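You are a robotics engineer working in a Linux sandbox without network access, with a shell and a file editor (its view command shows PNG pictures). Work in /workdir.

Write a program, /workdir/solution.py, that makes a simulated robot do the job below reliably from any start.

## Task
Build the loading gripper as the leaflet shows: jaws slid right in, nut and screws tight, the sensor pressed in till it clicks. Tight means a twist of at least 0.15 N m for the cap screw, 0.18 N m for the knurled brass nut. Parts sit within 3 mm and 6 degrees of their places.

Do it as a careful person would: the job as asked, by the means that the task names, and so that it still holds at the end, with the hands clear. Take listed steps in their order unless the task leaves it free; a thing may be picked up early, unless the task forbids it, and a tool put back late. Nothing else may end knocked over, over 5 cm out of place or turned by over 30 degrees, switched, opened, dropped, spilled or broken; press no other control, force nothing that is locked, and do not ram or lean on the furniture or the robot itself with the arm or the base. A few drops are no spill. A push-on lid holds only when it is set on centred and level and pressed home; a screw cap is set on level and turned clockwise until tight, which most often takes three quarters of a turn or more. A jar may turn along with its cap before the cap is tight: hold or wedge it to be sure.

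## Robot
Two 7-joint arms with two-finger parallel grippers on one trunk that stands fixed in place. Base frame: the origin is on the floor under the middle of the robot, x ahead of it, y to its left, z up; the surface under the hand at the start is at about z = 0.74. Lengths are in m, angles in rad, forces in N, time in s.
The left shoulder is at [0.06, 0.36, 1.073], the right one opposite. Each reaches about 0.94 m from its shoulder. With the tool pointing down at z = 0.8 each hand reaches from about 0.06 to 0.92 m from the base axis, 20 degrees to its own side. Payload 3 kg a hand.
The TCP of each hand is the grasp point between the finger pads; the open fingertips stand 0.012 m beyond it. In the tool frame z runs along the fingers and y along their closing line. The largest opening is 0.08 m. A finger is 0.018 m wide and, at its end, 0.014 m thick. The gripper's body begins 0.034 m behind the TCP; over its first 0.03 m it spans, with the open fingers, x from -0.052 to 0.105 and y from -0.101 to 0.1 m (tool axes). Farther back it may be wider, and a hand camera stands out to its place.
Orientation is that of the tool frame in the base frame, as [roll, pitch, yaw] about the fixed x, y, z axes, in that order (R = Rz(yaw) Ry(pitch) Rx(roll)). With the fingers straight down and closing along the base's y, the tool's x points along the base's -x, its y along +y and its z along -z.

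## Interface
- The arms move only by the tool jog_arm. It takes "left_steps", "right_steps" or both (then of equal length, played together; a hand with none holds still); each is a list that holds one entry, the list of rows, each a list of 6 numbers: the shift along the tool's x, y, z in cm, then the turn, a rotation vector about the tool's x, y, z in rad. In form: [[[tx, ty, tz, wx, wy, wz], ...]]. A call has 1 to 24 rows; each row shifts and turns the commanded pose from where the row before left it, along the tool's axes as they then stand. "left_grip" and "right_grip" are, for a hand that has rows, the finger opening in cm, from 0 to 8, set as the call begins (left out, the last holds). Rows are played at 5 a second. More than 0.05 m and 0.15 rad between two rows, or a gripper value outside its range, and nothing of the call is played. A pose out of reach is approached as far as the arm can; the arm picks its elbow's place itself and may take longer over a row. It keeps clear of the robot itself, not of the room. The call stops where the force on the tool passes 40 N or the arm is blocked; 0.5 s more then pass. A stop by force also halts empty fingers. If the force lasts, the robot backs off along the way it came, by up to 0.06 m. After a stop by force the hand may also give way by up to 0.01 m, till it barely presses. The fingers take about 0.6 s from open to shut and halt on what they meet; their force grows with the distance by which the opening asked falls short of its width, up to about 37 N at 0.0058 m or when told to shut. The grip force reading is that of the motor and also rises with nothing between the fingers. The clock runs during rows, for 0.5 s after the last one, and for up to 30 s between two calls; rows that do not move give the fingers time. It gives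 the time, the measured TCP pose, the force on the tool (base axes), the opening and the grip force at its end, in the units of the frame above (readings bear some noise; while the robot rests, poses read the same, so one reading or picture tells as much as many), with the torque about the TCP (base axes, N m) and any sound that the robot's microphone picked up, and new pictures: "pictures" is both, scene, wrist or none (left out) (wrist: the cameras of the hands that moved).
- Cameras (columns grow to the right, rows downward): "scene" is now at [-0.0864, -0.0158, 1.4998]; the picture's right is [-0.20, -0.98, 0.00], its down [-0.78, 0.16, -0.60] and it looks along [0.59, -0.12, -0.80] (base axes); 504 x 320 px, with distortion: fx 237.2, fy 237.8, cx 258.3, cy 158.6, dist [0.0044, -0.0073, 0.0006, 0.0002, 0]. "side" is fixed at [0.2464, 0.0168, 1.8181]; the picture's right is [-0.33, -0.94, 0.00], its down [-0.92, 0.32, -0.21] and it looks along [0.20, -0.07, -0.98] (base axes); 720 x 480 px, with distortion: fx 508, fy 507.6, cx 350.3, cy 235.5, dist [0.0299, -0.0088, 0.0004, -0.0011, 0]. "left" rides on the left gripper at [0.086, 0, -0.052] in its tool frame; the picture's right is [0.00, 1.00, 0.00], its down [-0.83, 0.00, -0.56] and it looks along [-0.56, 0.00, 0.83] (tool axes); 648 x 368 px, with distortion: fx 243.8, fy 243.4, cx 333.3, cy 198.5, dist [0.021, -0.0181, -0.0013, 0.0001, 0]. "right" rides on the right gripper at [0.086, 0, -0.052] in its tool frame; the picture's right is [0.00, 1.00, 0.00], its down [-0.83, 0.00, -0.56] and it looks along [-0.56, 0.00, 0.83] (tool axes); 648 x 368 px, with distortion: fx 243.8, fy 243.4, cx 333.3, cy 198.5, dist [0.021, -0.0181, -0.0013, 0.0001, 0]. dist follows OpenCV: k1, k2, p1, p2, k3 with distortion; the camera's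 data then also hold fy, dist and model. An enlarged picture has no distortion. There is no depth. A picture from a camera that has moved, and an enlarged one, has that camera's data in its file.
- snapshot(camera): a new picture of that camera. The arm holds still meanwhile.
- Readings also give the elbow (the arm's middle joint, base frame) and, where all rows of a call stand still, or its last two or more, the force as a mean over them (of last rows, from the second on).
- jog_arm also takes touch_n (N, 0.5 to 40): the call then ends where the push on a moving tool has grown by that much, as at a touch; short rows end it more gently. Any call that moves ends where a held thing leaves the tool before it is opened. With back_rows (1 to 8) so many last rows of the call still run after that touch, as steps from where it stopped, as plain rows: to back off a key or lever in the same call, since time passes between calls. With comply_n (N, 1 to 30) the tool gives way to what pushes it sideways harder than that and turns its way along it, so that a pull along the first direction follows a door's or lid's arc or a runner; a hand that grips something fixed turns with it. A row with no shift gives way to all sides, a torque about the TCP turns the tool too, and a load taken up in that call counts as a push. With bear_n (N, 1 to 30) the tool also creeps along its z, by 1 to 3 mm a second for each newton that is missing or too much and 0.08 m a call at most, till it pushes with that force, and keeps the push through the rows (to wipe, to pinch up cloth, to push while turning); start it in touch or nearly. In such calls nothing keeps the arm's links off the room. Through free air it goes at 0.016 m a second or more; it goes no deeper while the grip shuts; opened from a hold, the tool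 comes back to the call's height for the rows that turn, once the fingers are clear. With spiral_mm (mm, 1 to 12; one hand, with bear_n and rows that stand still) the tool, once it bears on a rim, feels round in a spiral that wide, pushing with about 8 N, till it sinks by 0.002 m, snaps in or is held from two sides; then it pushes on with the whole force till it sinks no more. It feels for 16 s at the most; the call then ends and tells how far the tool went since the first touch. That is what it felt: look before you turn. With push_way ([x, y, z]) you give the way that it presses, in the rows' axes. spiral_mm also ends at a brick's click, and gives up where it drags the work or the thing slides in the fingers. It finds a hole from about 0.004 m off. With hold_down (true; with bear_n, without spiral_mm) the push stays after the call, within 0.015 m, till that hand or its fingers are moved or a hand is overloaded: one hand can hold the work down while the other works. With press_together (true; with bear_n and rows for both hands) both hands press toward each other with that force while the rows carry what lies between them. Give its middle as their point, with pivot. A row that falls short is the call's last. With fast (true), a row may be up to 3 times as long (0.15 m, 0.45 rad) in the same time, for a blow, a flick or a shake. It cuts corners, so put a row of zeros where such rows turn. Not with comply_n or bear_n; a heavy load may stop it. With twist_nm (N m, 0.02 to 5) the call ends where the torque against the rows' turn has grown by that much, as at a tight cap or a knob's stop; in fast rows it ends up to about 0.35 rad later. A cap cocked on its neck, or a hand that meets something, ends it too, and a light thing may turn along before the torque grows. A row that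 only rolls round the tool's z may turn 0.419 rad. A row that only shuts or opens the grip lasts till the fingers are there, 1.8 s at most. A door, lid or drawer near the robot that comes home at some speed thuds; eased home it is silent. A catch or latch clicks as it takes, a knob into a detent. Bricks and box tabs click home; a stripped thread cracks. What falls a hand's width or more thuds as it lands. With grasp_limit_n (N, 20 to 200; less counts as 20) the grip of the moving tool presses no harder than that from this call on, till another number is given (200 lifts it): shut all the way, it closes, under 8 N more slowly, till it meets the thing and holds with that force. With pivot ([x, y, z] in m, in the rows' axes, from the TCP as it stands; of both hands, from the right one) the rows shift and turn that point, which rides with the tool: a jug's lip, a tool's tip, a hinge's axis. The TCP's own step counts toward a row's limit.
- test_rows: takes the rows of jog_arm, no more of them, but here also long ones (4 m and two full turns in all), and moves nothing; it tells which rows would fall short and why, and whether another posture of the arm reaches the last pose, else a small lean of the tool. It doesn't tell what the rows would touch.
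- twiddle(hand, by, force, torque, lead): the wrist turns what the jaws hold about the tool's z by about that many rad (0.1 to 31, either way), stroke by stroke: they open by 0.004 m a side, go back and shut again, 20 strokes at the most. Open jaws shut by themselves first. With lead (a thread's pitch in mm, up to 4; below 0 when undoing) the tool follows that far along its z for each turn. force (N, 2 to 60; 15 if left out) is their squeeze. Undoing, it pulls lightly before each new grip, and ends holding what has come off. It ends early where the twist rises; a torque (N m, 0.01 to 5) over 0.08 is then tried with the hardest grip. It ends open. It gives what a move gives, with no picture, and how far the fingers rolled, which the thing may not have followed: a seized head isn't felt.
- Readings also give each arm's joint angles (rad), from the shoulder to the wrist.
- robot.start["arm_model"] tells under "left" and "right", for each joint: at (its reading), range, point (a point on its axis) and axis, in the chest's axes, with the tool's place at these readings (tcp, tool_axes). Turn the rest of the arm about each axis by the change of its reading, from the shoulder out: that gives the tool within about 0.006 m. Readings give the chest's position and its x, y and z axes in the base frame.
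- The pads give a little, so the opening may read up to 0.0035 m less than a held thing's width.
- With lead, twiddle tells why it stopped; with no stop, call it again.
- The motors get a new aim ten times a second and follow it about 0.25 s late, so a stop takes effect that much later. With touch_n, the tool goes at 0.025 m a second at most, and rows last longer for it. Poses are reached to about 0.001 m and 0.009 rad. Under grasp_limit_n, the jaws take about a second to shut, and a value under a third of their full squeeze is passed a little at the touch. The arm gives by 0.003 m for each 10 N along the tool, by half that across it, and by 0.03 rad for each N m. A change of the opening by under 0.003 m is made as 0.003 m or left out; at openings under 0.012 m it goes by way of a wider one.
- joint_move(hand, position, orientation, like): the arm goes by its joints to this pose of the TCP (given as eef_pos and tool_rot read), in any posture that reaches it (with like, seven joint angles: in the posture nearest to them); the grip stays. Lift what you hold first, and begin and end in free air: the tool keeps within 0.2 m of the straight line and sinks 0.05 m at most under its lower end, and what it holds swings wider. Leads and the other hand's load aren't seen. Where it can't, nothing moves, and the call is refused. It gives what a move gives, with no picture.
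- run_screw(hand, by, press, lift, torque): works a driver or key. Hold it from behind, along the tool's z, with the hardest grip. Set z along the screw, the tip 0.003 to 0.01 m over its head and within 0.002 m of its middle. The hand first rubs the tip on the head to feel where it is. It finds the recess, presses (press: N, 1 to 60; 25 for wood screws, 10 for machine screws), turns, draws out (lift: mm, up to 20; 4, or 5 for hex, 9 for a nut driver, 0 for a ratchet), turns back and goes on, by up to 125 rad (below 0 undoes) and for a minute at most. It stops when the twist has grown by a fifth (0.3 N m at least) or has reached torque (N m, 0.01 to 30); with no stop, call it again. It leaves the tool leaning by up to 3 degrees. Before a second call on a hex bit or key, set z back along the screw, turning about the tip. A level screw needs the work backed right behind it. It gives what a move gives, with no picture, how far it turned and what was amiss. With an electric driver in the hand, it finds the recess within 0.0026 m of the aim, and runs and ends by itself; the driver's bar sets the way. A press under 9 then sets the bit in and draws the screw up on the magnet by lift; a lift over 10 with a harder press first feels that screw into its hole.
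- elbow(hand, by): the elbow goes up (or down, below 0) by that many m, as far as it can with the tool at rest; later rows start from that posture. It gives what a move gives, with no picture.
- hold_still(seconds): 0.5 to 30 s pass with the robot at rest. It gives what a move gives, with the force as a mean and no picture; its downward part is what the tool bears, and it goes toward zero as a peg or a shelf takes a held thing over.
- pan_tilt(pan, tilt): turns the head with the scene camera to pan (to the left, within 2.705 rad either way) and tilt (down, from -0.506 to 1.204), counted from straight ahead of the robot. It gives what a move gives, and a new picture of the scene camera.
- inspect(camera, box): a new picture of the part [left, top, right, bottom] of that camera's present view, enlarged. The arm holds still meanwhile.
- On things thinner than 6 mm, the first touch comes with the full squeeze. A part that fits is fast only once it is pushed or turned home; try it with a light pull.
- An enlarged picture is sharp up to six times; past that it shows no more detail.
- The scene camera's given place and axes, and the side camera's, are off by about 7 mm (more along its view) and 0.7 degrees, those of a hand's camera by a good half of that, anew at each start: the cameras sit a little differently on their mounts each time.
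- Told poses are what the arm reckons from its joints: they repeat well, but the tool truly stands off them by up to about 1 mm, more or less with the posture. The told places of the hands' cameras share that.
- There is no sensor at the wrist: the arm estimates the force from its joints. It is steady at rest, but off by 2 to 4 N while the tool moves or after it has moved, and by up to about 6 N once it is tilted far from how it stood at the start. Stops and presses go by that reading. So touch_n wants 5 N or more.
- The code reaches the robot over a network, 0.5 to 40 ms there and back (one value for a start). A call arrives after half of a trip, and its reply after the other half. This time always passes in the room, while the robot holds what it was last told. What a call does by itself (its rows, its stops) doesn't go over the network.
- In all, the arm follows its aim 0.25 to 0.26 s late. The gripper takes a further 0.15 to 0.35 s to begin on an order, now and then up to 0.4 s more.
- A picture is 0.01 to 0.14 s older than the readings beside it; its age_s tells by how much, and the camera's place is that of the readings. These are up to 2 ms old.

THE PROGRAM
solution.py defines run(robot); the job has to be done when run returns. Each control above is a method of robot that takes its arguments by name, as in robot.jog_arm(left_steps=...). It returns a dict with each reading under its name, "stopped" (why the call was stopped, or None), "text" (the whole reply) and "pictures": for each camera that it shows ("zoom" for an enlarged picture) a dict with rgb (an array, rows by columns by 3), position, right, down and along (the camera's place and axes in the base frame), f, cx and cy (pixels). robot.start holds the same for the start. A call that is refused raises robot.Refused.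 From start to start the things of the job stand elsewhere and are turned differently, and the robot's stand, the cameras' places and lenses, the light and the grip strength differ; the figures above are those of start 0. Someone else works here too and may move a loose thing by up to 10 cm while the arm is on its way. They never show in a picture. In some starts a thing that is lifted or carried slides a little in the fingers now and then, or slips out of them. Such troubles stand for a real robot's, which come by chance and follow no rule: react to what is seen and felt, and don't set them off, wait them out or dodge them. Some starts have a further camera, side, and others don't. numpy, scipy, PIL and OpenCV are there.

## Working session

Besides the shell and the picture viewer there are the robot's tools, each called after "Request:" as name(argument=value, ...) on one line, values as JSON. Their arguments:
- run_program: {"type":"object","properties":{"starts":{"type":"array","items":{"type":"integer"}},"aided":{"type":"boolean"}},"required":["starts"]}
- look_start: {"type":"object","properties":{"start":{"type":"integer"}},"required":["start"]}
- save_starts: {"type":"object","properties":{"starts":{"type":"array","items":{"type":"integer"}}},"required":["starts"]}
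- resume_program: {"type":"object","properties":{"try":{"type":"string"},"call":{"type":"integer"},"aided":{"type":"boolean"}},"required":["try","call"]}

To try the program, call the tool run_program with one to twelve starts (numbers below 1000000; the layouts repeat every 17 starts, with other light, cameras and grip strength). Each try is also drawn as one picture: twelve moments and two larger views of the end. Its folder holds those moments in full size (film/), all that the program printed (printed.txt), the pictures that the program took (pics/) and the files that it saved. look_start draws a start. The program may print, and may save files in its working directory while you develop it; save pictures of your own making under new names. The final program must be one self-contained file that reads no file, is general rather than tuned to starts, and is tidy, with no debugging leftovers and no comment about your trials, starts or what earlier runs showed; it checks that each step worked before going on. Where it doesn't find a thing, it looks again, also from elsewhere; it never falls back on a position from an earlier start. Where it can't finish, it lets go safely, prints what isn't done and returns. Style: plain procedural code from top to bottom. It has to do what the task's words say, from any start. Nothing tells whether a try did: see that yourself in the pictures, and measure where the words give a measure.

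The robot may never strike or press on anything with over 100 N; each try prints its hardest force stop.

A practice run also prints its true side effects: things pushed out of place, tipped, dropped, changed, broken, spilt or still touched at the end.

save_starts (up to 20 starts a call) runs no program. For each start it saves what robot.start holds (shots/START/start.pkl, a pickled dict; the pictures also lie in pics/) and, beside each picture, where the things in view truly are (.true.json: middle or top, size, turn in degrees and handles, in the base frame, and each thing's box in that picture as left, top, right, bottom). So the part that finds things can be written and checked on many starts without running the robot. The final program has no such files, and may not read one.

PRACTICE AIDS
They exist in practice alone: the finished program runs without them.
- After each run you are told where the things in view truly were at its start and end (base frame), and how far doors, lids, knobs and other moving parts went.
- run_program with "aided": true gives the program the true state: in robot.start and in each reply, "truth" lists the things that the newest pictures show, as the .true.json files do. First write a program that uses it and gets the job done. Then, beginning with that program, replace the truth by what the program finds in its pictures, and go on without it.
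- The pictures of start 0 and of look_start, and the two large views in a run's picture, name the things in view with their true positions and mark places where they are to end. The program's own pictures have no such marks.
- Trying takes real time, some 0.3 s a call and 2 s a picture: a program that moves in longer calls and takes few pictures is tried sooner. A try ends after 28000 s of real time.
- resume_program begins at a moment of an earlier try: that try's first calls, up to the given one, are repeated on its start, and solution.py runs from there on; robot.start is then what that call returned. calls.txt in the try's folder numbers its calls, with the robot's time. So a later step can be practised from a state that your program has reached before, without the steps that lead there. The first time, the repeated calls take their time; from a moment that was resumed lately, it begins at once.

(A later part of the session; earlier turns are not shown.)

View /workdir/v/a.png

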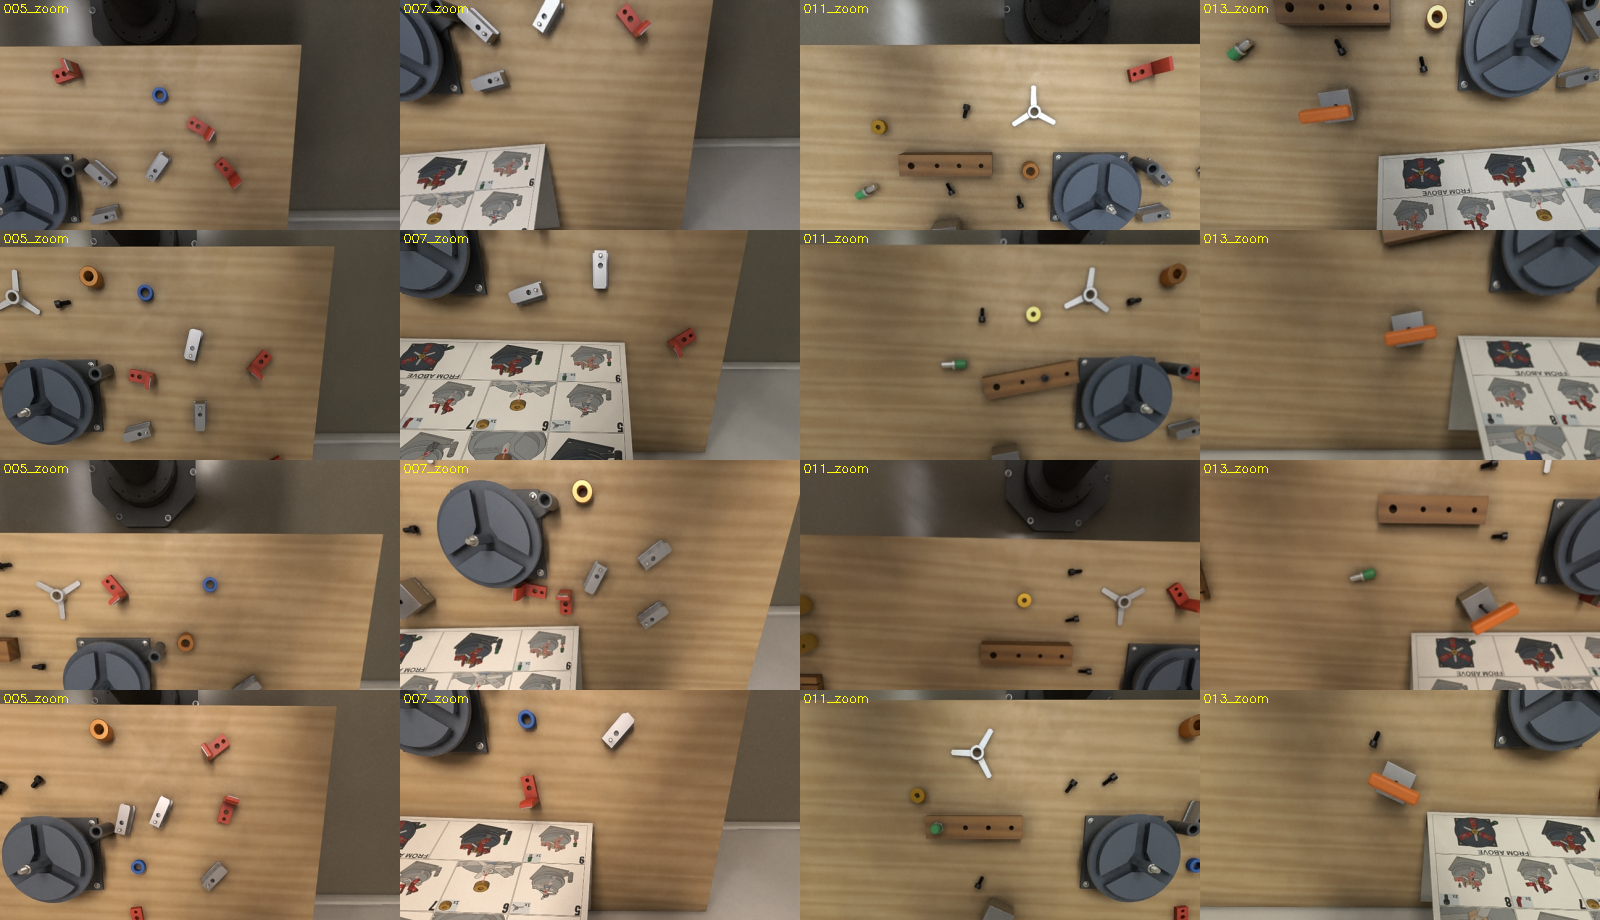

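```bash
cd /workdir && ls -la . src dev runs && cat src/10_geometry.py src/20_shapes.py src/25_parts.py
```

```text
.:
total 68
drwxr-xr-x  9 agent agent  4096 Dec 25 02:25 .
drwxr-xr-x 22 root  root   4096 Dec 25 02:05 ..
drwxr-xr-x  2 agent agent  4096 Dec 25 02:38 dev
drwxr-xr-x  2 agent agent  4096 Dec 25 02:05 pics
drwxr-xr-x 17 agent agent  4096 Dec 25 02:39 runs
drwxr-xr-x 19 agent agent  4096 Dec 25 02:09 shots
-rw-r--r--  1 agent agent 25274 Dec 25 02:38 solution.py
drwxr-xr-x  2 agent agent  4096 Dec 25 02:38 src
drwxr-xr-x  3 agent agent  4096 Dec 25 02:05 start0
-rw-r--r--  1 agent agent   497 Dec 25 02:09 tools_tmp.py
drwxr-xr-x  2 agent agent  4096 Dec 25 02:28 v

dev:
total 64
drwxr-xr-x 2 agent agent 4096 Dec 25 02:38 .
drwxr-xr-x 9 agent agent 4096 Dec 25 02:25 ..
-rw-r--r-- 1 agent agent 1473 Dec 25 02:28 ba.py
-rwxr-xr-x 1 agent agent  196 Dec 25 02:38 build.sh
-rw-r--r-- 1 agent agent 4475 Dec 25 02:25 dims.py
-rw-r--r-- 1 agent agent 5306 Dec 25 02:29 dims2.py
-rw-r--r-- 1 agent agent 2415 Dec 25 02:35 dims3.py
-rw-r--r-- 1 agent agent 1420 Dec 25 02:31 e1.py
-rw-r--r-- 1 agent agent  832 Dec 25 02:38 e2.py
-rw-r--r-- 1 agent agent 4285 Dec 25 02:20 lib0.py
-rw-r--r-- 1 agent agent  662 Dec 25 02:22 meas.py
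-rwxr-xr-x 1 agent agent  647 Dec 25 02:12 mont.py
-rw-r--r-- 1 agent agent 1050 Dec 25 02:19 t_body.py

runs:
total 68
drwxr-xr-x 17 agent agent 4096 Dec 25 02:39 .
drwxr-xr-x  9 agent agent 4096 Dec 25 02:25 ..
drwxr-xr-x  4 agent agent 4096 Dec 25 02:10 002_start0
drwxr-xr-x  4 agent agent 4096 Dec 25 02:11 003_start0
drwxr-xr-x  4 agent agent 4096 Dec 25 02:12 004_start0
drwxr-xr-x  4 agent agent 4096 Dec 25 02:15 005_start0
drwxr-xr-x  4 agent agent 4096 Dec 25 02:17 006_start0
drwxr-xr-x  4 agent agent 4096 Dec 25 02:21 007_start0
drwxr-xr-x  4 agent agent 4096 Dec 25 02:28 008_start0
drwxr-xr-x  4 agent agent 4096 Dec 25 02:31 009_start0
drwxr-xr-x  4 agent agent 4096 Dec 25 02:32 010_start0
drwxr-xr-x  4 agent agent 4096 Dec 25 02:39 011_start0
drwxr-xr-x  4 agent agent 4096 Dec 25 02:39 011_start10
drwxr-xr-x  4 agent agent 4096 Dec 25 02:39 011_start14
drwxr-xr-x  4 agent agent 4096 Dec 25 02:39 011_start2
drwxr-xr-x  4 agent agent 4096 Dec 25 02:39 011_start7
drwxr-xr-x  4 agent agent 4096 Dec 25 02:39 011_start8

src:
total 40
drwxr-xr-x 2 agent agent 4096 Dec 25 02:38 .
drwxr-xr-x 9 agent agent 4096 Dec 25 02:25 ..
-rw-r--r-- 1 agent agent 1462 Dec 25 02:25 10_geometry.py
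-rw-r--r-- 1 agent agent 3072 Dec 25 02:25 20_shapes.py
-rw-r--r-- 1 agent agent 6677 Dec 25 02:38 25_parts.py
-rw-r--r-- 1 agent agent 6681 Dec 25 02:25 30_fit.py
-rw-r--r-- 1 agent agent 6550 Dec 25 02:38 40_arm.py
import cv2
import numpy as np
from scipy.optimize import least_squares
from scipy.spatial import ConvexHull, cKDTree
from scipy.spatial.transform import Rotation

MM = 0.001
DEG = np.pi / 180
X, Y, Z = np.eye(3)


# ---------------------------------------------------------------- poses (4 x 4 matrices)

def shift(x=0.0, y=0.0, z=0.0):
    pose = np.eye(4)
    pose[:3, 3] = x, y, z
    return pose


def turn(rotvec):
    pose = np.eye(4)
    pose[:3, :3] = cv2.Rodrigues(np.array(rotvec, float))[0]
    return pose


def nudge(six):
    """Pose made of a shift and a rotation vector."""
    return shift(*six[:3]) @ turn(six[3:])


def inv(pose):
    out = np.eye(4)
    out[:3, :3] = pose[:3, :3].T
    out[:3, 3] = -pose[:3, :3].T @ pose[:3, 3]
    return out


def rotvec(pose):
    return Rotation.from_matrix(pose[:3, :3]).as_rotvec()


def gap(a, b):
    """Shift and rotation vector that lead from a to b, in a's axes."""
    step = inv(a) @ b
    return np.r_[step[:3, 3], rotvec(step)]


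def apply(pose, points):
    return np.asarray(points) @ pose[:3, :3].T + pose[:3, 3]


def unit(v):
    return v / (np.linalg.norm(v, axis=-1, keepdims=True) + 1e-12)


def heading(pose):
    return np.arctan2(pose[1, 0], pose[0, 0])


def wrap(angle, period=2 * np.pi):
    return (angle + period / 2) % period - period / 2


def placed(pose, point):
    """The same orientation at another place."""
    out = pose.copy()
    out[:3, 3] = point
    return out


# ---------------------------------------------------------------- shapes of the things (given in mm)
# A shape holds sample points on its sharp edges, rows for the outlines of its round faces,
# and convex solids with their colours.

def new_shape(step=1.0):
    return {'step': step, 'edges': [], 'rounds': [], 'solids': []}


def add_line(shape, a, b):
    a, b = np.array(a, float), np.array(b, float)
    n = max(1, int(np.linalg.norm(b - a) / shape['step']))
    for s in (np.arange(n) + 0.5) / n:
        shape['edges'].append(np.r_[(a + s * (b - a)) * MM, unit(b - a)])


def add_path(shape, points, closed=True):
    points = list(points)
    for a, b in zip(points, points[1:] + points[:1] if closed else points[1:]):
        add_line(shape, a, b)


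def add_circle(shape, r, z, x=0.0, y=0.0, step=None):
    n = max(16, int(2 * np.pi * r / (step or shape['step'])))
    for a in np.arange(n) * 2 * np.pi / n:
        c, s = np.cos(a), np.sin(a)
        shape['edges'].append(np.array([(x + r * c) * MM, (y + r * s) * MM, z * MM, -s, c, 0]))


def add_solid(shape, points, colour):
    points = np.array(points, float) * MM
    hull = ConvexHull(points)
    planes = np.unique(np.round(hull.equations, 6), axis=0)
    shape['solids'].append({'points': points[hull.vertices], 'planes': planes, 'colour': colour})


def add_box(shape, xs, ys, zs, colour):
    add_solid(shape, [(x, y, z) for x in xs for y in ys for z in zs], colour)


def add_prism(shape, low, high, colour):
    """Convex prism between two outlines, with all its edges."""
    add_path(shape, low)
    add_path(shape, high)
    for a, b in zip(low, high):
        add_line(shape, a, b)
    add_solid(shape, list(low) + list(high), colour)


def add_round(shape, profile, colour, x=0.0, y=0.0, rims=None):
    """Convex turned piece from (radius, height) pairs, bottom first; rims picks its sharp circles."""
    for i in range(len(profile)) if rims is None else rims:
        add_circle(shape, *profile[i], x, y)
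    for (r0, z0), (r1, z1) in zip(profile, profile[1:]):
        normal = unit(np.array([z1 - z0, r0 - r1], float))
        n = int((z1 - z0) / shape['step'])
        for s in (np.arange(n) + 0.5) / max(n, 1):
            shape['rounds'].append(np.r_[np.array([x, y, z0 + s * (z1 - z0), r0 + s * (r1 - r0)]) * MM, normal])
    around = np.arange(20) * np.pi / 10
    add_solid(shape, [(x + r * np.cos(a), y + r * np.sin(a), z) for r, z in profile for a in around], colour)


def level(outline, z):
    return [(x, y, z) for x, y in outline]


def spun(outline, angle):
    c, s = np.cos(angle), np.sin(angle)
    return [(c * x - s * y, s * x + c * y) for x, y in outline]


def finish(shape):
    shape['edges'] = np.array(shape['edges']).reshape(-1, 6)
    shape['rounds'] = np.array(shape['rounds']).reshape(-1, 6)
    shape['corners'] = np.vstack([solid['points'] for solid in shape['solids']])
    shape['middle'] = (shape['corners'].min(0) + shape['corners'].max(0)) / 2
    shape['radius'] = np.linalg.norm(shape['corners'] - shape['middle'], axis=1).max()
    return shape


def chuck_shape():
    """The round body; z = 0 is the floor of its slots, x runs out along one of them."""
    shape = new_shape(2.0)
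    add_round(shape, [(76, -7.6), (76, -0.8), (75.2, 0)], 'slate', rims=[0, 1])
    add_round(shape, [(64, -46), (64, -8)], 'slate', rims=[])
    add_round(shape, [(7, 0), (7, 49.5), (6, 50.5)], 'steel', rims=[1])
    add_round(shape, [(4, 50.5), (4, 62.1), (3, 63.1)], 'steel', rims=[2])
    for k in range(3):
        for half, inner, z0, z1 in ((13.7, 20.5, 0, 7.05), (9.6, 17.3, 7.05, 14.1)):
            a = np.arcsin(half / 63.9)
            arc = [(63.9 * np.cos(t), 63.9 * np.sin(t)) for t in np.linspace(a, 120 * DEG - a, 25)]
            outline = spun([(inner, half)] + arc + spun([(inner, -half)], 120 * DEG), k * 120 * DEG)
            add_solid(shape, level(outline[::2], z0) + level(outline[::2], z1)
                      + level([outline[1], outline[-2]], z0) + level([outline[1], outline[-2]], z1), 'slate')
            add_path(shape, level(outline, z0))
            if z0:
                add_path(shape, level(outline, z1))
            for corner in outline[:2] + outline[-2:]:
                add_line(shape, corner + (z0,), corner + (z1,))
    return finish(shape)


def holder_shape():
    """The sensor's socket; x points away from the body."""
    shape = new_shape()
    add_round(shape, [(11, 0), (11, 53.2), (10.2, 54)], 'slate', rims=[1])
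    add_circle(shape, 7.6, 54)
    add_circle(shape, 6.3, 52.7)
    return finish(shape)


def plate_shape():
    """The base plate with the socket's arm, in the socket's axes."""
    shape = new_shape(3.0)
    outline = [(x - 101.5, y) for x, y in spun([(69, 69), (-69, 69), (-69, -69), (69, -69)], -120 * DEG)]
    add_prism(shape, level(outline, 0), level(outline, 10), 'slate')
    add_box(shape, (-40, 0), (-7, 7), (0, 17), 'slate')
    return finish(shape)


def sleeve_shape(radius, height, colour):
    shape = new_shape()
    add_round(shape, [(radius - 1.2, 0), (radius, 1.2), (radius, height - 1.2), (radius - 1.2, height)], colour)
    for z, into in ((0, 1.2), (height, -1.2)):
        add_circle(shape, 8.55, z)
        add_circle(shape, 7.35, z + into)
    shape['solids'] = []
    for k in range(10):
        add_solid(shape, [(r * np.cos(a), r * np.sin(a), z) for a in (2 * k + np.arange(3)) * 18 * DEG
                          for r, z in ((7.45, 1.2), (8.65, 0), (radius - 1.2, 0), (radius, 1.2), (radius, height - 1.2),
                                       (radius - 1.2, height), (8.65, height), (7.45, height - 1.2))
                          if r > 9 or a != (2 * k + 1) * 18 * DEG], colour)
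    return finish(shape)


def nut_shape():
    shape = new_shape()
    add_round(shape, [(12.5, 0), (13.3, 1), (13.3, 11), (12.5, 12)], 'brass', rims=[0, 3])
    add_circle(shape, 4.85, 0)
    add_circle(shape, 4.85, 12)
    return finish(shape)


def star_shape():
    shape = new_shape()
    add_round(shape, [(11.5, 0), (11.5, 13)], 'steel')
    add_circle(shape, 7.6, 0)
    add_circle(shape, 7.6, 13)
    for k in range(3):
        outline = spun([(9, 5.3), (43.4, 4.2), (45.1, 2.1), (45.1, -2.1), (43.4, -4.2), (9, -5.3)], k * 120 * DEG)
        add_prism(shape, level(outline, 0), level(outline, 5.2), 'steel')
    return finish(shape)


def jaw_shape():
    """x runs from the nose to the end with the pin."""
    shape = new_shape()
    for half, nose, z0, z1 in ((12.8, 11.3, 0, 6.1), (9.05, 7, 6.1, 27)):
        outline = [(26, half), (-22, half), (-26, nose), (-26, -nose), (-22, -half), (26, -half)]
        add_prism(shape, level(outline, z0), level(outline, z1), 'steel')
    add_circle(shape, 4, 27, x=6, step=0.5)
    add_round(shape, [(3, 27), (3, 32.7), (1.7, 34)], 'steel', x=19)
    return finish(shape)


def finger_shape():
    """The origin lies under the screw hole, x runs from the upright to the pin hole."""
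    shape = new_shape()
    outline = [(20, 0), (20, 9.5), (-16.9, 9.5), (-16.9, 39.6), (-20.9, 50), (-26, 50), (-26, 0)]
    for y in (-11, 11):
        add_path(shape, [(x, y, z) for x, z in outline])
    for x, z in outline:
        add_line(shape, (x, -11, z), (x, 11, z))
    add_box(shape, (-26, 20), (-11, 11), (0, 9.5), 'red')
    add_solid(shape, [(x, y, z) for x, z in outline[3:] + [(-16.9, 0)] for y in (-11, 11)], 'red')
    pad = [(-26, 9.1), (-27.4, 9.1), (-27.4, -9.1), (-26, -9.1)]
    add_prism(shape, level(pad, 34.3), level(pad, 49.3), 'steel')
    for z in (0, 9.5):
        add_circle(shape, 4.45, z, step=0.6)
        add_circle(shape, 3.3, z, x=13, step=0.6)
    return finish(shape)


def screw_shape():
    shape = new_shape(0.5)
    add_round(shape, [(2.7, 0), (3.9, 1.3), (3.9, 17)], 'black', rims=[0])
    add_round(shape, [(6.5, 17), (6.5, 25)], 'black')
    return finish(shape)


def sensor_shape():
    shape = new_shape(0.7)
    add_round(shape, [(4.4, 0), (6, 1.5), (6, 21.1)], 'steel', rims=[0, 1])
    add_round(shape, [(9.5, 21.1), (9.5, 25.1)], 'steel')
    add_round(shape, [(7.9, 25.1), (7.9, 43.6), (5.2, 46)], 'green', rims=[0, 2])
    return finish(shape)


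RACK_TOP = 28
SCREW_HOLES = (-65, -25, 15)
SENSOR_HOLE = 62


def rack_shape():
    shape = new_shape(2.0)
    outline = [(85, 20), (-85, 20), (-85, -20), (85, -20)]
    add_prism(shape, level(outline, 0), level(outline, RACK_TOP), 'wood')
    for x in SCREW_HOLES:
        add_circle(shape, 4.26, RACK_TOP, x=x, step=0.6)
    add_circle(shape, 6.5, RACK_TOP, x=SENSOR_HOLE, step=0.6)
    return finish(shape)


def key_shape():
    """The hex key upright in its stand."""
    shape = new_shape(2.0)
    outline = [(25, 25), (-25, 25), (-25, -25), (25, -25)]
    add_prism(shape, level(outline, 0), level(outline, 40), 'steel')
    add_round(shape, [(3.1, 40), (3.1, 93)], 'black', rims=[])
    outline = [(35, 8.5), (-35, 8.5), (-35, -8.5), (35, -8.5)]
    add_prism(shape, level(outline, 93.5), level(outline, 110.5), 'orange')
    return finish(shape)


def leaflet_shape():
    """The origin is the middle of its lower edge, x points behind it."""
    shape = new_shape(5.0)
    add_solid(shape, [(x, y, z) for x, z in ((0, 0), (125, 270), (190, 0)) for y in (-218, 218)], 'paper')
    add_path(shape, [(125, -218, 270), (0, -218, 0), (0, 218, 0), (125, 218, 270)], closed=False)
    return finish(shape)


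SHAPES = {'chuck': chuck_shape(), 'holder': holder_shape(), 'plate': plate_shape(), 'rack': rack_shape(),
          'key': key_shape(), 'leaflet': leaflet_shape(), 'ring': sleeve_shape(16, 24, 'bronze'),
          'buffer': sleeve_shape(13, 14, 'blue'), 'nut': nut_shape(), 'star': star_shape(), 'jaw': jaw_shape(),
          'finger': finger_shape(), 'screw': screw_shape(), 'sensor': sensor_shape()}
```

```bash
cd /workdir && cat src/30_fit.py src/40_arm.py dev/e2.py dev/build.sh dev/mont.py dev/dims.py
```

```text
# ---------------------------------------------------------------- fitting a shape to a picture

def project(view, points):
    local = apply(inv(view['camera']), points)
    return local[..., :2] / np.maximum(local[..., 2:], 1e-3) * view['f'] + view['centre']


def sight(view, pixels, height):
    """Where the rays through these pixels meet the level plane at this height."""
    pixels = np.asarray(pixels, float)
    rays = np.concatenate([(pixels - view['centre']) / view['f'], np.ones(pixels.shape[:-1] + (1,))], -1)
    rays = rays @ view['camera'][:3, :3].T
    eye = view['camera'][:3, 3]
    return eye + rays * (height - eye[2]) / np.minimum(rays[..., 2:], -1e-3)


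def hidden(points, eye, shape, grow):
    """Which points the shape, grown by that much, hides from the eye (all in the shape's axes)."""
    out = np.zeros(len(points), bool)
    rays = eye - points
    aside = np.linalg.norm(np.cross(shape['middle'] - points, unit(rays)), axis=1)
    near = np.flatnonzero(aside < shape['radius'] + abs(grow))
    for solid in shape['solids'] if len(near) else ():
        normals, offsets = solid['planes'][:, :3], solid['planes'][:, 3] - grow
        outside = points[near] @ normals.T + offsets
        slope = rays[near] @ normals.T
        cross = -outside / np.where(np.abs(slope) < 1e-12, 1e-12, slope)
        enter = np.where(slope < 0, cross, 0).max(1)
        leave = np.where(slope >= 0, cross, 1).min(1)
        out[near[np.maximum(enter, 0) < np.minimum(leave, 1)]] = True
    return out


def seen_edges(view, shape, pose, others=()):
    """Points and tangents, in the shape's axes, of the edges and outlines that this view shows."""
    eye = apply(inv(pose), view['camera'][:3, 3])
    edges = [shape['edges']]
    x, y, z, r, out, up = shape['rounds'].T
    cosine = (r - up * (eye[2] - z) / out) / (np.hypot(eye[0] - x, eye[1] - y) + 1e-9)
    for side in (-1, 1):
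        a = np.arctan2(eye[1] - y, eye[0] - x) + side * np.arccos(np.clip(cosine, -1, 1))
        rows = np.c_[x + r * np.cos(a), y + r * np.sin(a), z, -up * np.cos(a), -up * np.sin(a), out]
        edges.append(rows[np.abs(cosine) < 0.97])
    edges = np.vstack(edges)
    world = apply(pose, edges[:, :3])
    pixels = project(view, world)
    keep = (pixels > 4).all(1) & (pixels < np.array(view['rgb'].shape[1::-1]) - 5).all(1)
    keep &= np.abs(np.sum(unit(eye - edges[:, :3]) * edges[:, 3:], axis=1)) < 0.97
    keep[keep] = ~hidden(edges[keep, :3], eye, shape, -0.12 * MM)
    for other, at in others:
        back = inv(at)
        keep[keep] = ~hidden(apply(back, world[keep]), apply(back, view['camera'][:3, 3]), other, 0.4 * MM)
    return edges[keep, :3], edges[keep, 3:]


def find_edges(view, pose, points, tangents, reach):
    """For each edge point its pixel, its normal, and the offsets and strengths of the picture's edges near it."""
    pixels = project(view, apply(pose, points))
    along = unit(project(view, apply(pose, points + 1e-4 * tangents)) - pixels)
    normals = along[:, ::-1] * [1, -1]
    steps = np.arange(-int(reach) - 2, int(reach) + 3)
    profile = 0
    for side in (-1.5, 0, 1.5):
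        at = ((pixels + side * along)[:, None] + steps[:, None] * normals[:, None]).astype(np.float32)
        profile = profile + cv2.remap(view['smooth'], at, None, cv2.INTER_LINEAR, borderMode=cv2.BORDER_REPLICATE) / 3
    slope = np.linalg.norm(profile[:, 2:] - profile[:, :-2], axis=2) / 2
    left, middle, right = slope[:, :-2], slope[:, 1:-1], slope[:, 2:]
    peaks = np.where((middle > left) & (middle >= right) & (middle > view['noise']), middle, 0)
    offsets = steps[2:-2] + 0.5 * (left - right) / np.minimum(left - 2 * middle + right, -1e-6)
    best = np.argsort(-peaks, axis=1)[:, :4]
    return pixels, normals, np.take_along_axis(offsets, best, 1), np.take_along_axis(peaks, best, 1) / view['noise']


def choose_edges(misses, strengths, spread):
    """Picks a picture edge for each point: its miss in pixels and a weight."""
    weights = np.minimum(strengths / 4, 1) * (1 + 0.15 * np.log(np.maximum(strengths, 1)))
    weights = weights * np.exp(-0.5 * np.minimum((misses / spread) ** 2, 60))
    pick = weights.argmax(1)[:, None]
    return np.take_along_axis(misses, pick, 1)[:, 0], np.take_along_axis(weights, pick, 1)[:, 0]


def fit_pose(view, shape, pose, sigmas, others=(), reach=3 * MM, axes=None):
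    """Moves the pose till the shape's edges lie on the picture's.

    sigmas say how far it may shift and turn along the given axes (its own if left out).
    Returns the pose and the share of the shape's edges that were found."""
    axes = pose if axes is None else axes
    held, change, sigmas = inv(axes) @ pose, np.zeros(6), np.array(sigmas, float)
    scale = view['f'] / np.linalg.norm(view['camera'][:3, 3] - apply(pose, shape['middle']))
    width, share = max(reach * scale, 3.0), 0.0
    while True:
        points, tangents = seen_edges(view, shape, pose, others)
        if len(points) < 12:
            return pose, 0.0
        pixels, normals, offsets, strengths = find_edges(view, pose, points, tangents, width)
        last = width <= 3.0
        for spread in (1.3, 1.0, 1.0) if last else np.geomspace(width / 1.5, max(width / 4, 1.3), 4):
            now = np.sum((project(view, apply(pose, points)) - pixels) * normals, axis=1)
            misses, weights = choose_edges(offsets - now[:, None], strengths, spread)
            slopes = np.array([np.sum((project(view, apply(axes @ nudge(change + d) @ held, points)) - pixels) * normals,
                                      axis=1) - now for d in np.eye(6) * 1e-5]).T / 1e-5 * sigmas
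            trust = weights / (4 * spread ** 2)
            change += sigmas * np.linalg.solve(slopes.T @ (slopes * trust[:, None]) + np.eye(6),
                                               slopes.T @ (misses * trust) - change / sigmas)
            pose = axes @ nudge(change) @ held
            share = np.mean((np.abs(misses) < 1.5) & (weights > 0.1))
        if last:
            return pose, share
        width = max(width / 2.2, 3.0)


def make_view(picture, correction=np.eye(4)):
    camera = np.eye(4)
    camera[:3] = np.c_[picture['right'], picture['down'], picture['along'], picture['position']]
    camera[:3, :3] = Rotation.from_matrix(camera[:3, :3]).as_matrix()
    smooth = cv2.GaussianBlur(np.float32(255 * (picture['rgb'] / 255) ** 0.8), (0, 0), 0.8)
    grain = np.median(np.linalg.norm(smooth[:, 2:] - smooth[:, :-2], axis=2)) / 2
    return {'rgb': picture['rgb'], 'smooth': smooth, 'noise': max(1.0, 1.6 * grain), 'told': camera,
            'camera': camera @ correction, 'f': picture['f'], 'centre': np.array([picture['cx'], picture['cy']])}


# ---------------------------------------------------------------- the arms

HANDS = ('left', 'right')
SIDE = {'left': 1, 'right': -1}
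DOWN = np.diag([-1.0, 1.0, -1.0, 1.0])
STILL = [0.0] * 6
state = {}


class Trouble(Exception):
    """A step went wrong in a way that another go may mend."""


def call(name, **arguments):
    reply = getattr(state['robot'], name)(**arguments)
    if 'left_eef_pos' in reply:
        state['now'] = reply
    return reply


def reading(hand, name):
    return np.array(state['now'][f'{hand}_{name}'])


def tool(hand):
    pose = shift(*reading(hand, 'eef_pos'))
    pose[:3, :3] = Rotation.from_euler('xyz', reading(hand, 'tool_rot')).as_matrix()
    return pose


def chain(hand, joints):
    """Tool poses, joint axes and joint places for rows of joint angles."""
    model = state['start']['arm_model'][hand]
    frame = np.tile(np.array(state['start']['chest axes']).T, (len(joints), 1, 1))
    origin = np.tile(state['start']['chest position'], (len(joints), 1))
    axes, places = [], []
    for axis, point, angle in zip(unit(np.array(model['axis'])), np.array(model['point']), (joints - model['at']).T):
        axes.append(frame @ axis)
        places.append(frame @ point + origin)
        skew = np.cross(np.eye(3), axis)
        frame = frame @ (np.eye(3) + np.sin(angle)[:, None, None] * skew + (1 - np.cos(angle))[:, None, None] * (skew @ skew))
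        origin = places[-1] - frame @ point
    poses = np.tile(np.eye(4), (len(joints), 1, 1))
    poses[:, :3, :3] = frame @ np.array(model['tool_axes']).T
    poses[:, :3, 3] = frame @ model['tcp'] + origin
    return poses, np.stack(axes, 1), np.stack(places, 1)


def joint_range(hand):
    low, high = np.array(state['start']['arm_model'][hand]['range']).T
    low[3] = 0.62  # short of the stretched elbow
    return low, high


def postures(hand, poses, seeds=None):
    """Elbow-up joint angles for the poses, and how far each stays from the joints' ends (below 0: out of reach)."""
    low, high = joint_range(hand)
    if seeds is None:
        shoulder = chain(hand, np.zeros((1, 7)))[2][0, 0]
        wrist = poses[:, :3, 3] - 0.2 * poses[:, :3, 2] - shoulder
        bearing = np.arctan2(wrist[:, 1], wrist[:, 0])
        upright = Rotation.from_rotvec(unit(np.cross(poses[:, :3, 2], -Z))
                                       * np.arccos(np.clip(-poses[:, 2, 2], -1, 1))[:, None]).apply(poses[:, :3, 1])
        roll = SIDE[hand] * (np.arctan2(-upright[:, 0], upright[:, 1]) - bearing)
        seeds = np.tile([0, 0.3, 0, 1.9, 0, 0.95, 0], (len(poses), 1))
        seeds[:, 0] = -SIDE[hand] * bearing
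        seeds[:, 6] = wrap(roll - (low[6] + high[6]) / 2) + (low[6] + high[6]) / 2
    joints = np.clip(seeds, low, high)
    for i in range(40):
        now, axes, places = chain(hand, joints)
        spin = Rotation.from_matrix(poses[:, :3, :3] @ now[:, :3, :3].transpose(0, 2, 1)).as_rotvec()
        miss = np.c_[poses[:, :3, 3] - now[:, :3, 3], 0.3 * spin]
        slopes = np.concatenate([np.cross(axes, now[:, None, :3, 3] - places), 0.3 * axes], 2)
        inverse = slopes @ np.linalg.inv(slopes.transpose(0, 2, 1) @ slopes + 1e-4 * np.eye(6))
        wish = np.maximum(low + 0.5 - joints, 0) - np.maximum(joints - high + 0.5, 0) - joints * [0, 0, 0.2, 0, 0.04, 0, 0]
        wish = wish[..., None] * (i < 30)
        step = (inverse @ (miss[..., None] - slopes.transpose(0, 2, 1) @ wish) + wish)[..., 0]
        joints = np.clip(joints + step / np.maximum(1, np.abs(step).max(1, keepdims=True) / 0.35), low, high)
    margin = np.minimum(joints - low, high - joints).min(1)
    return joints, np.where(np.linalg.norm(miss, axis=1) < 1 * MM, margin, -1.0)


def jog(hand, rows, opening=None, **options):
    """Plays rows of (shift in m, turn in rad) until one is stopped."""
    if opening is not None:
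        options[f'{hand}_grip'] = float(np.clip(opening * 100, 0, 8))
    rows = (np.array(rows, float) * [100, 100, 100, 1, 1, 1]).tolist()
    for i in range(0, len(rows), 24):
        reply = call('jog_arm', **{f'{hand}_steps': [rows[i:i + 24]]}, **options)
        if reply['stopped'] or 'out of reach' in reply['text']:
            break
    return reply


def rows_to(start, target, speed):
    """Rows along a straight line at about this speed (m/s)."""
    six = gap(start, target)
    n = max(1, int(np.ceil(max(np.linalg.norm(six[:3]) / min(speed / 5, 0.048), np.linalg.norm(six[3:]) / 0.14))))
    return [np.r_[turn(-six[3:] * i / n)[:3, :3] @ six[:3], six[3:]] / n for i in range(n)]


def move(hand, target, speed=0.15, **options):
    return jog(hand, rows_to(tool(hand), target, speed), **options)


def raised(pose, height):
    return shift(z=height) @ pose


def joint_move(hand, pose, joints):
    angles = Rotation.from_matrix(pose[:3, :3]).as_euler('xyz')
    return call('joint_move', hand=hand, position=pose[:3, 3].tolist(), orientation=angles.tolist(), like=joints.tolist())


# ---------------------------------------------------------------- the hand cameras

def hand_camera(hand, pose=None):
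    """The unenlarged view from this tool pose, without a picture."""
    picture = state['start']['pictures'][hand]
    return {'camera': (tool(hand) if pose is None else pose) @ state['mount'][hand], 'f': picture['f'],
            'centre': np.array([picture['cx'], picture['cy']]), 'size': np.array(picture['rgb'].shape[1::-1])}


def photograph(hand, box):
    picture = call('inspect', camera=hand, box=[int(round(edge)) for edge in box])['pictures']['zoom']
    view = make_view(picture)
    view.update(hand=hand, tool=tool(hand), opening=float(reading(hand, 'width')), camera=tool(hand) @ state['mount'][hand])
    return view


def zoom_on(hand, points, margin):
    """An enlarged picture that holds these points with a margin (m) round them."""
    whole = hand_camera(hand)
    pixels = project(whole, points)
    pad = margin * whole['f'] / np.linalg.norm(np.mean(points, 0) - whole['camera'][:3, 3])
    low = np.clip(pixels.min(0) - pad, 0, whole['size'])
    high = np.clip(pixels.max(0) + pad, 0, whole['size'])
    half = whole['size'] / 2 * np.clip(((high - low) / whole['size']).max(), 1 / 6, 1)
    middle = np.clip((low + high) / 2, half, whole['size'] - half)
    return photograph(hand, np.r_[middle - half, middle + half])


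def begin(robot):
    state.update(robot=robot, start=robot.start, now=robot.start, table=0.74, things=[], mount={}, held={})
    for hand in HANDS:
        state['mount'][hand] = inv(tool(hand)) @ make_view(robot.start['pictures'][hand])['camera']

import pickle,time
def run(robot):
    begin(robot); out=[]; truth={}
    def go(hand,pose):
        q,m=postures(hand,pose[None]); r=joint_move(hand,pose,q[0])
    def shot(hand,box,tag):
        r=call('inspect',camera=hand,box=box); pic=r['pictures']['zoom']
        for t in r.get('truth',[]): truth[(t['name'],tuple(t['centre']))]=t
        out.append(dict(pic=pic,hand=hand,tool=tool(hand),mount=state['mount'][hand],tag=tag))
    for hand in HANDS: go(hand,shift(0.42,0.45*SIDE[hand],1.1)@DOWN)
    for hand in HANDS:
        s=SIDE[hand]
        for x,pitch in((0.47,22),(0.66,12)):
            go(hand,shift(x,0.24*s,1.11)@turn([0,pitch*DEG,0])@DOWN)
            shot(hand,[130,35,535,265],'survey')
        go(hand,shift(0.42,0.45*SIDE[hand],1.1)@DOWN)
    pickle.dump((out,list(truth.values())),open('survey.pkl','wb'))
#!/bin/bash
# build.sh [dev files...]: joins the sources into solution.py
cd /workdir; cat src/[0-9]*.py "$@" > solution.py; python3 -c "import ast;ast.parse(open('/workdir/solution.py').read())"
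#!/usr/bin/env python3
import sys,cv2,numpy as np,os
# mont.py cols width files...
cols=int(sys.argv[1]);W=int(sys.argv[2]);fs=sys.argv[3:]
ims=[]
for f in fs:
    im=cv2.imread(f); im=cv2.resize(im,(W,int(round(im.shape[0]*W/im.shape[1]))),interpolation=cv2.INTER_AREA if W<im.shape[1] else cv2.INTER_CUBIC)
    cv2.putText(im,os.path.basename(f)[:-4],(3,12),0,0.4,(0,255,255),1); ims.append(im)
H=max(i.shape[0] for i in ims)
ims=[cv2.copyMakeBorder(i,0,H-i.shape[0],0,0,0) for i in ims]
while len(ims)%cols: ims.append(np.zeros_like(ims[0]))
cv2.imwrite('/workdir/v/a.png',np.vstack([np.hstack(ims[i:i+cols]) for i in range(0,len(ims),cols)]))
import sys,json
for f in ('10_geometry','20_shapes','30_fit'): exec(open(f'/workdir/src/{f}.py').read())
from meas import load
np.set_printoptions(precision=2,suppress=True,linewidth=160)
def body(D):
    s=new_shape(2.0)
    add_round(s,[(D['rb'],8),(D['rb'],D['z0'])],'dark',rims=[])
    add_round(s,[(D['R'],D['z0']+D['c']),(D['R'],D['zf']-D['c']),(D['R']-D['c'],D['zf'])],'slate',rims=[0,1])
    add_round(s,[(D['rp'],D['zf']),(D['rp'],D['zs']-1),(D['rp']-1,D['zs'])],'steel',rims=[1])
    add_round(s,[(D['rt'],D['zs']),(D['rt'],D['zt']-1),(D['rt']-1,D['zt'])],'steel',rims=[2])
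    for k in range(3):
        for w,z0,z1,rs in ((D['w0'],D['zf'],D['z1'],D['rs0']),(D['w1'],D['z1'],D['z2'],D['rs'])):
            a=np.arcsin(w/rs)
            arc=[(rs*np.cos(t),rs*np.sin(t)) for t in np.linspace(a,120*DEG-a,25)]
            xi=D['xi'] if w==D['w1'] else D['xi0']
            out=spun([(xi,w)]+arc+spun([(xi,-w)],120*DEG),k*120*DEG)
            add_solid(s,level(out,z0)+level(out,z1),'slate')
            add_path(s,level(out,z0))
            if w==D['w1']: add_path(s,level(out,z1))
            for i in(0,1,-2,-1): add_line(s,out[i]+(z0,),out[i]+(z1,))
    return finish(s)
DB=dict(rb=66,z0=46,c=0.8,R=77,zf=54.7,rp=6.6,zs=103,rt=3.9,zt=114.6,w0=13.2,w1=9.5,z1=61.2,z2=67.8,rs=64.5,rs0=64.5,xi=19,xi0=19)
def draw(view,shape,pose,others=(),z=2):
    im=cv2.resize((255*(view['rgb'][...,::-1]/255)**0.7).astype(np.uint8),None,fx=z,fy=z,interpolation=cv2.INTER_CUBIC)
    p,t=seen_edges(view,shape,pose,others)
    if len(p):
        px,n,o,s=find_edges(view,pose,p,t,3); m,w=choose_edges(o,s,1.0)
        for (u,v),mm,ww in zip(px,m,w):
            cv2.circle(im,(int(((u+.5)*z-.5)*16),int(((v+.5)*z-.5)*16)),16,(0,255,0) if abs(mm)<1.5 and ww>.1 else (255,0,255),-1,cv2.LINE_AA,4)
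    return im
def matches(view,shape,pose,reach=3,spread=1.5):
    p,t=seen_edges(view,shape,pose)
    px,n,o,s=find_edges(view,pose,p,t,reach); m,w=choose_edges(o,s,spread); k=w>.15
    return p[k],t[k],(px+m[:,None]*n)[k],n[k],w[k]
def fit_dims(fn,D,views,poses,fixed=(),iters=4,sig=[3*MM]*3+[2*DEG]*3,reach=(5,4,3,3,3,3)):
    keys=[k for k in D if k not in fixed]
    for it in range(iters):
        sh=fn(D); A=[];b=[]; var=[]
        for k in keys:
            D2=dict(D);D2[k]+=0.05;var.append(fn(D2))
        sha=[]
        for i,v in enumerate(views):
            poses[i],share=fit_pose(v,sh,poses[i],sig,reach=(3 if it==0 else 1)*MM); sha.append(share)
            p,t,q,n,w=matches(v,sh,poses[i],reach[it],reach[it]/2)
            base=project(v,apply(poses[i],p)); J=np.zeros((len(p),len(keys)+6*len(views)))
            for j,s2 in enumerate(var):
                p2,t2=seen_edges(v,s2,poses[i]); d,idx=cKDTree(np.c_[p2,t2*.003]).query(np.c_[p,t*.003])
                dp=p2[idx]-p; dp-=t2[idx]*np.sum(dp*t2[idx],1)[:,None]; dp[np.linalg.norm(dp,axis=1)>0.12*MM]=0
                J[:,j]=np.sum((project(v,apply(poses[i],p+dp))-base)*n,1)/0.05
            for j in range(6):
                J[:,len(keys)+6*i+j]=np.sum((project(v,apply(poses[i]@nudge(np.eye(6)[j]*1e-5),p))-base)*n,1)/1e-5*(MM if j<3 else DEG)
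            A.append(J*np.sqrt(w)[:,None]);b.append(np.sum((q-base)*n,1)*np.sqrt(w))
        A=np.vstack(A);b=np.concatenate(b);H=A.T@A+np.eye(A.shape[1])*1.0
        x=np.linalg.solve(H,A.T@b)
        for k,d in zip(keys,x): D[k]+=d
        for i in range(len(views)): poses[i]=poses[i]@nudge(x[len(keys)+6*i:][:6]*([MM]*3+[DEG]*3))
    sd=np.sqrt(np.diag(np.linalg.inv(H)))
    print(' '.join(f'{k}={D[k]:.2f}({s:.2f})' for k,s in zip(keys,sd)),'rms',np.sqrt(np.mean(b**2)).round(2),'share',np.round(sha,2))
    return D,poses
V=lambda r,n:make_view(load(f'/workdir/runs/{r}/pics/{n:03d}_zoom'))
def save(ims,cols,W=None):
    if W: ims=[cv2.resize(i,(W,i.shape[0]*W//i.shape[1]),interpolation=cv2.INTER_AREA) for i in ims]
    H=max(i.shape[0] for i in ims); ims=[cv2.copyMakeBorder(i,0,H-i.shape[0],0,0,0) for i in ims]
    while len(ims)%cols: ims.append(np.zeros_like(ims[0]))
    cv2.imwrite('/workdir/v/a.png',np.vstack([np.hstack(ims[i:i+cols]) for i in range(0,len(ims),cols)]))
if __name__=='__main__':
    vs=[V('005_start0',n) for n in(4,8,11,15,18)]
    print([v['noise'] for v in vs])
    P=[shift(.5587,-.0728,.74)@turn([0,0,np.pi])]*5
    D,P=fit_dims(body,DB,vs,P,fixed=('c','zf','R'),iters=6)
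    for p in P: print(p[:3,3]*1000,rotvec(turn([0,0,np.pi])@p)/DEG)
    save([draw(v,body(D),p)[:,200:1200] for v,p in list(zip(vs,P))[:3:2]],2,800)
```

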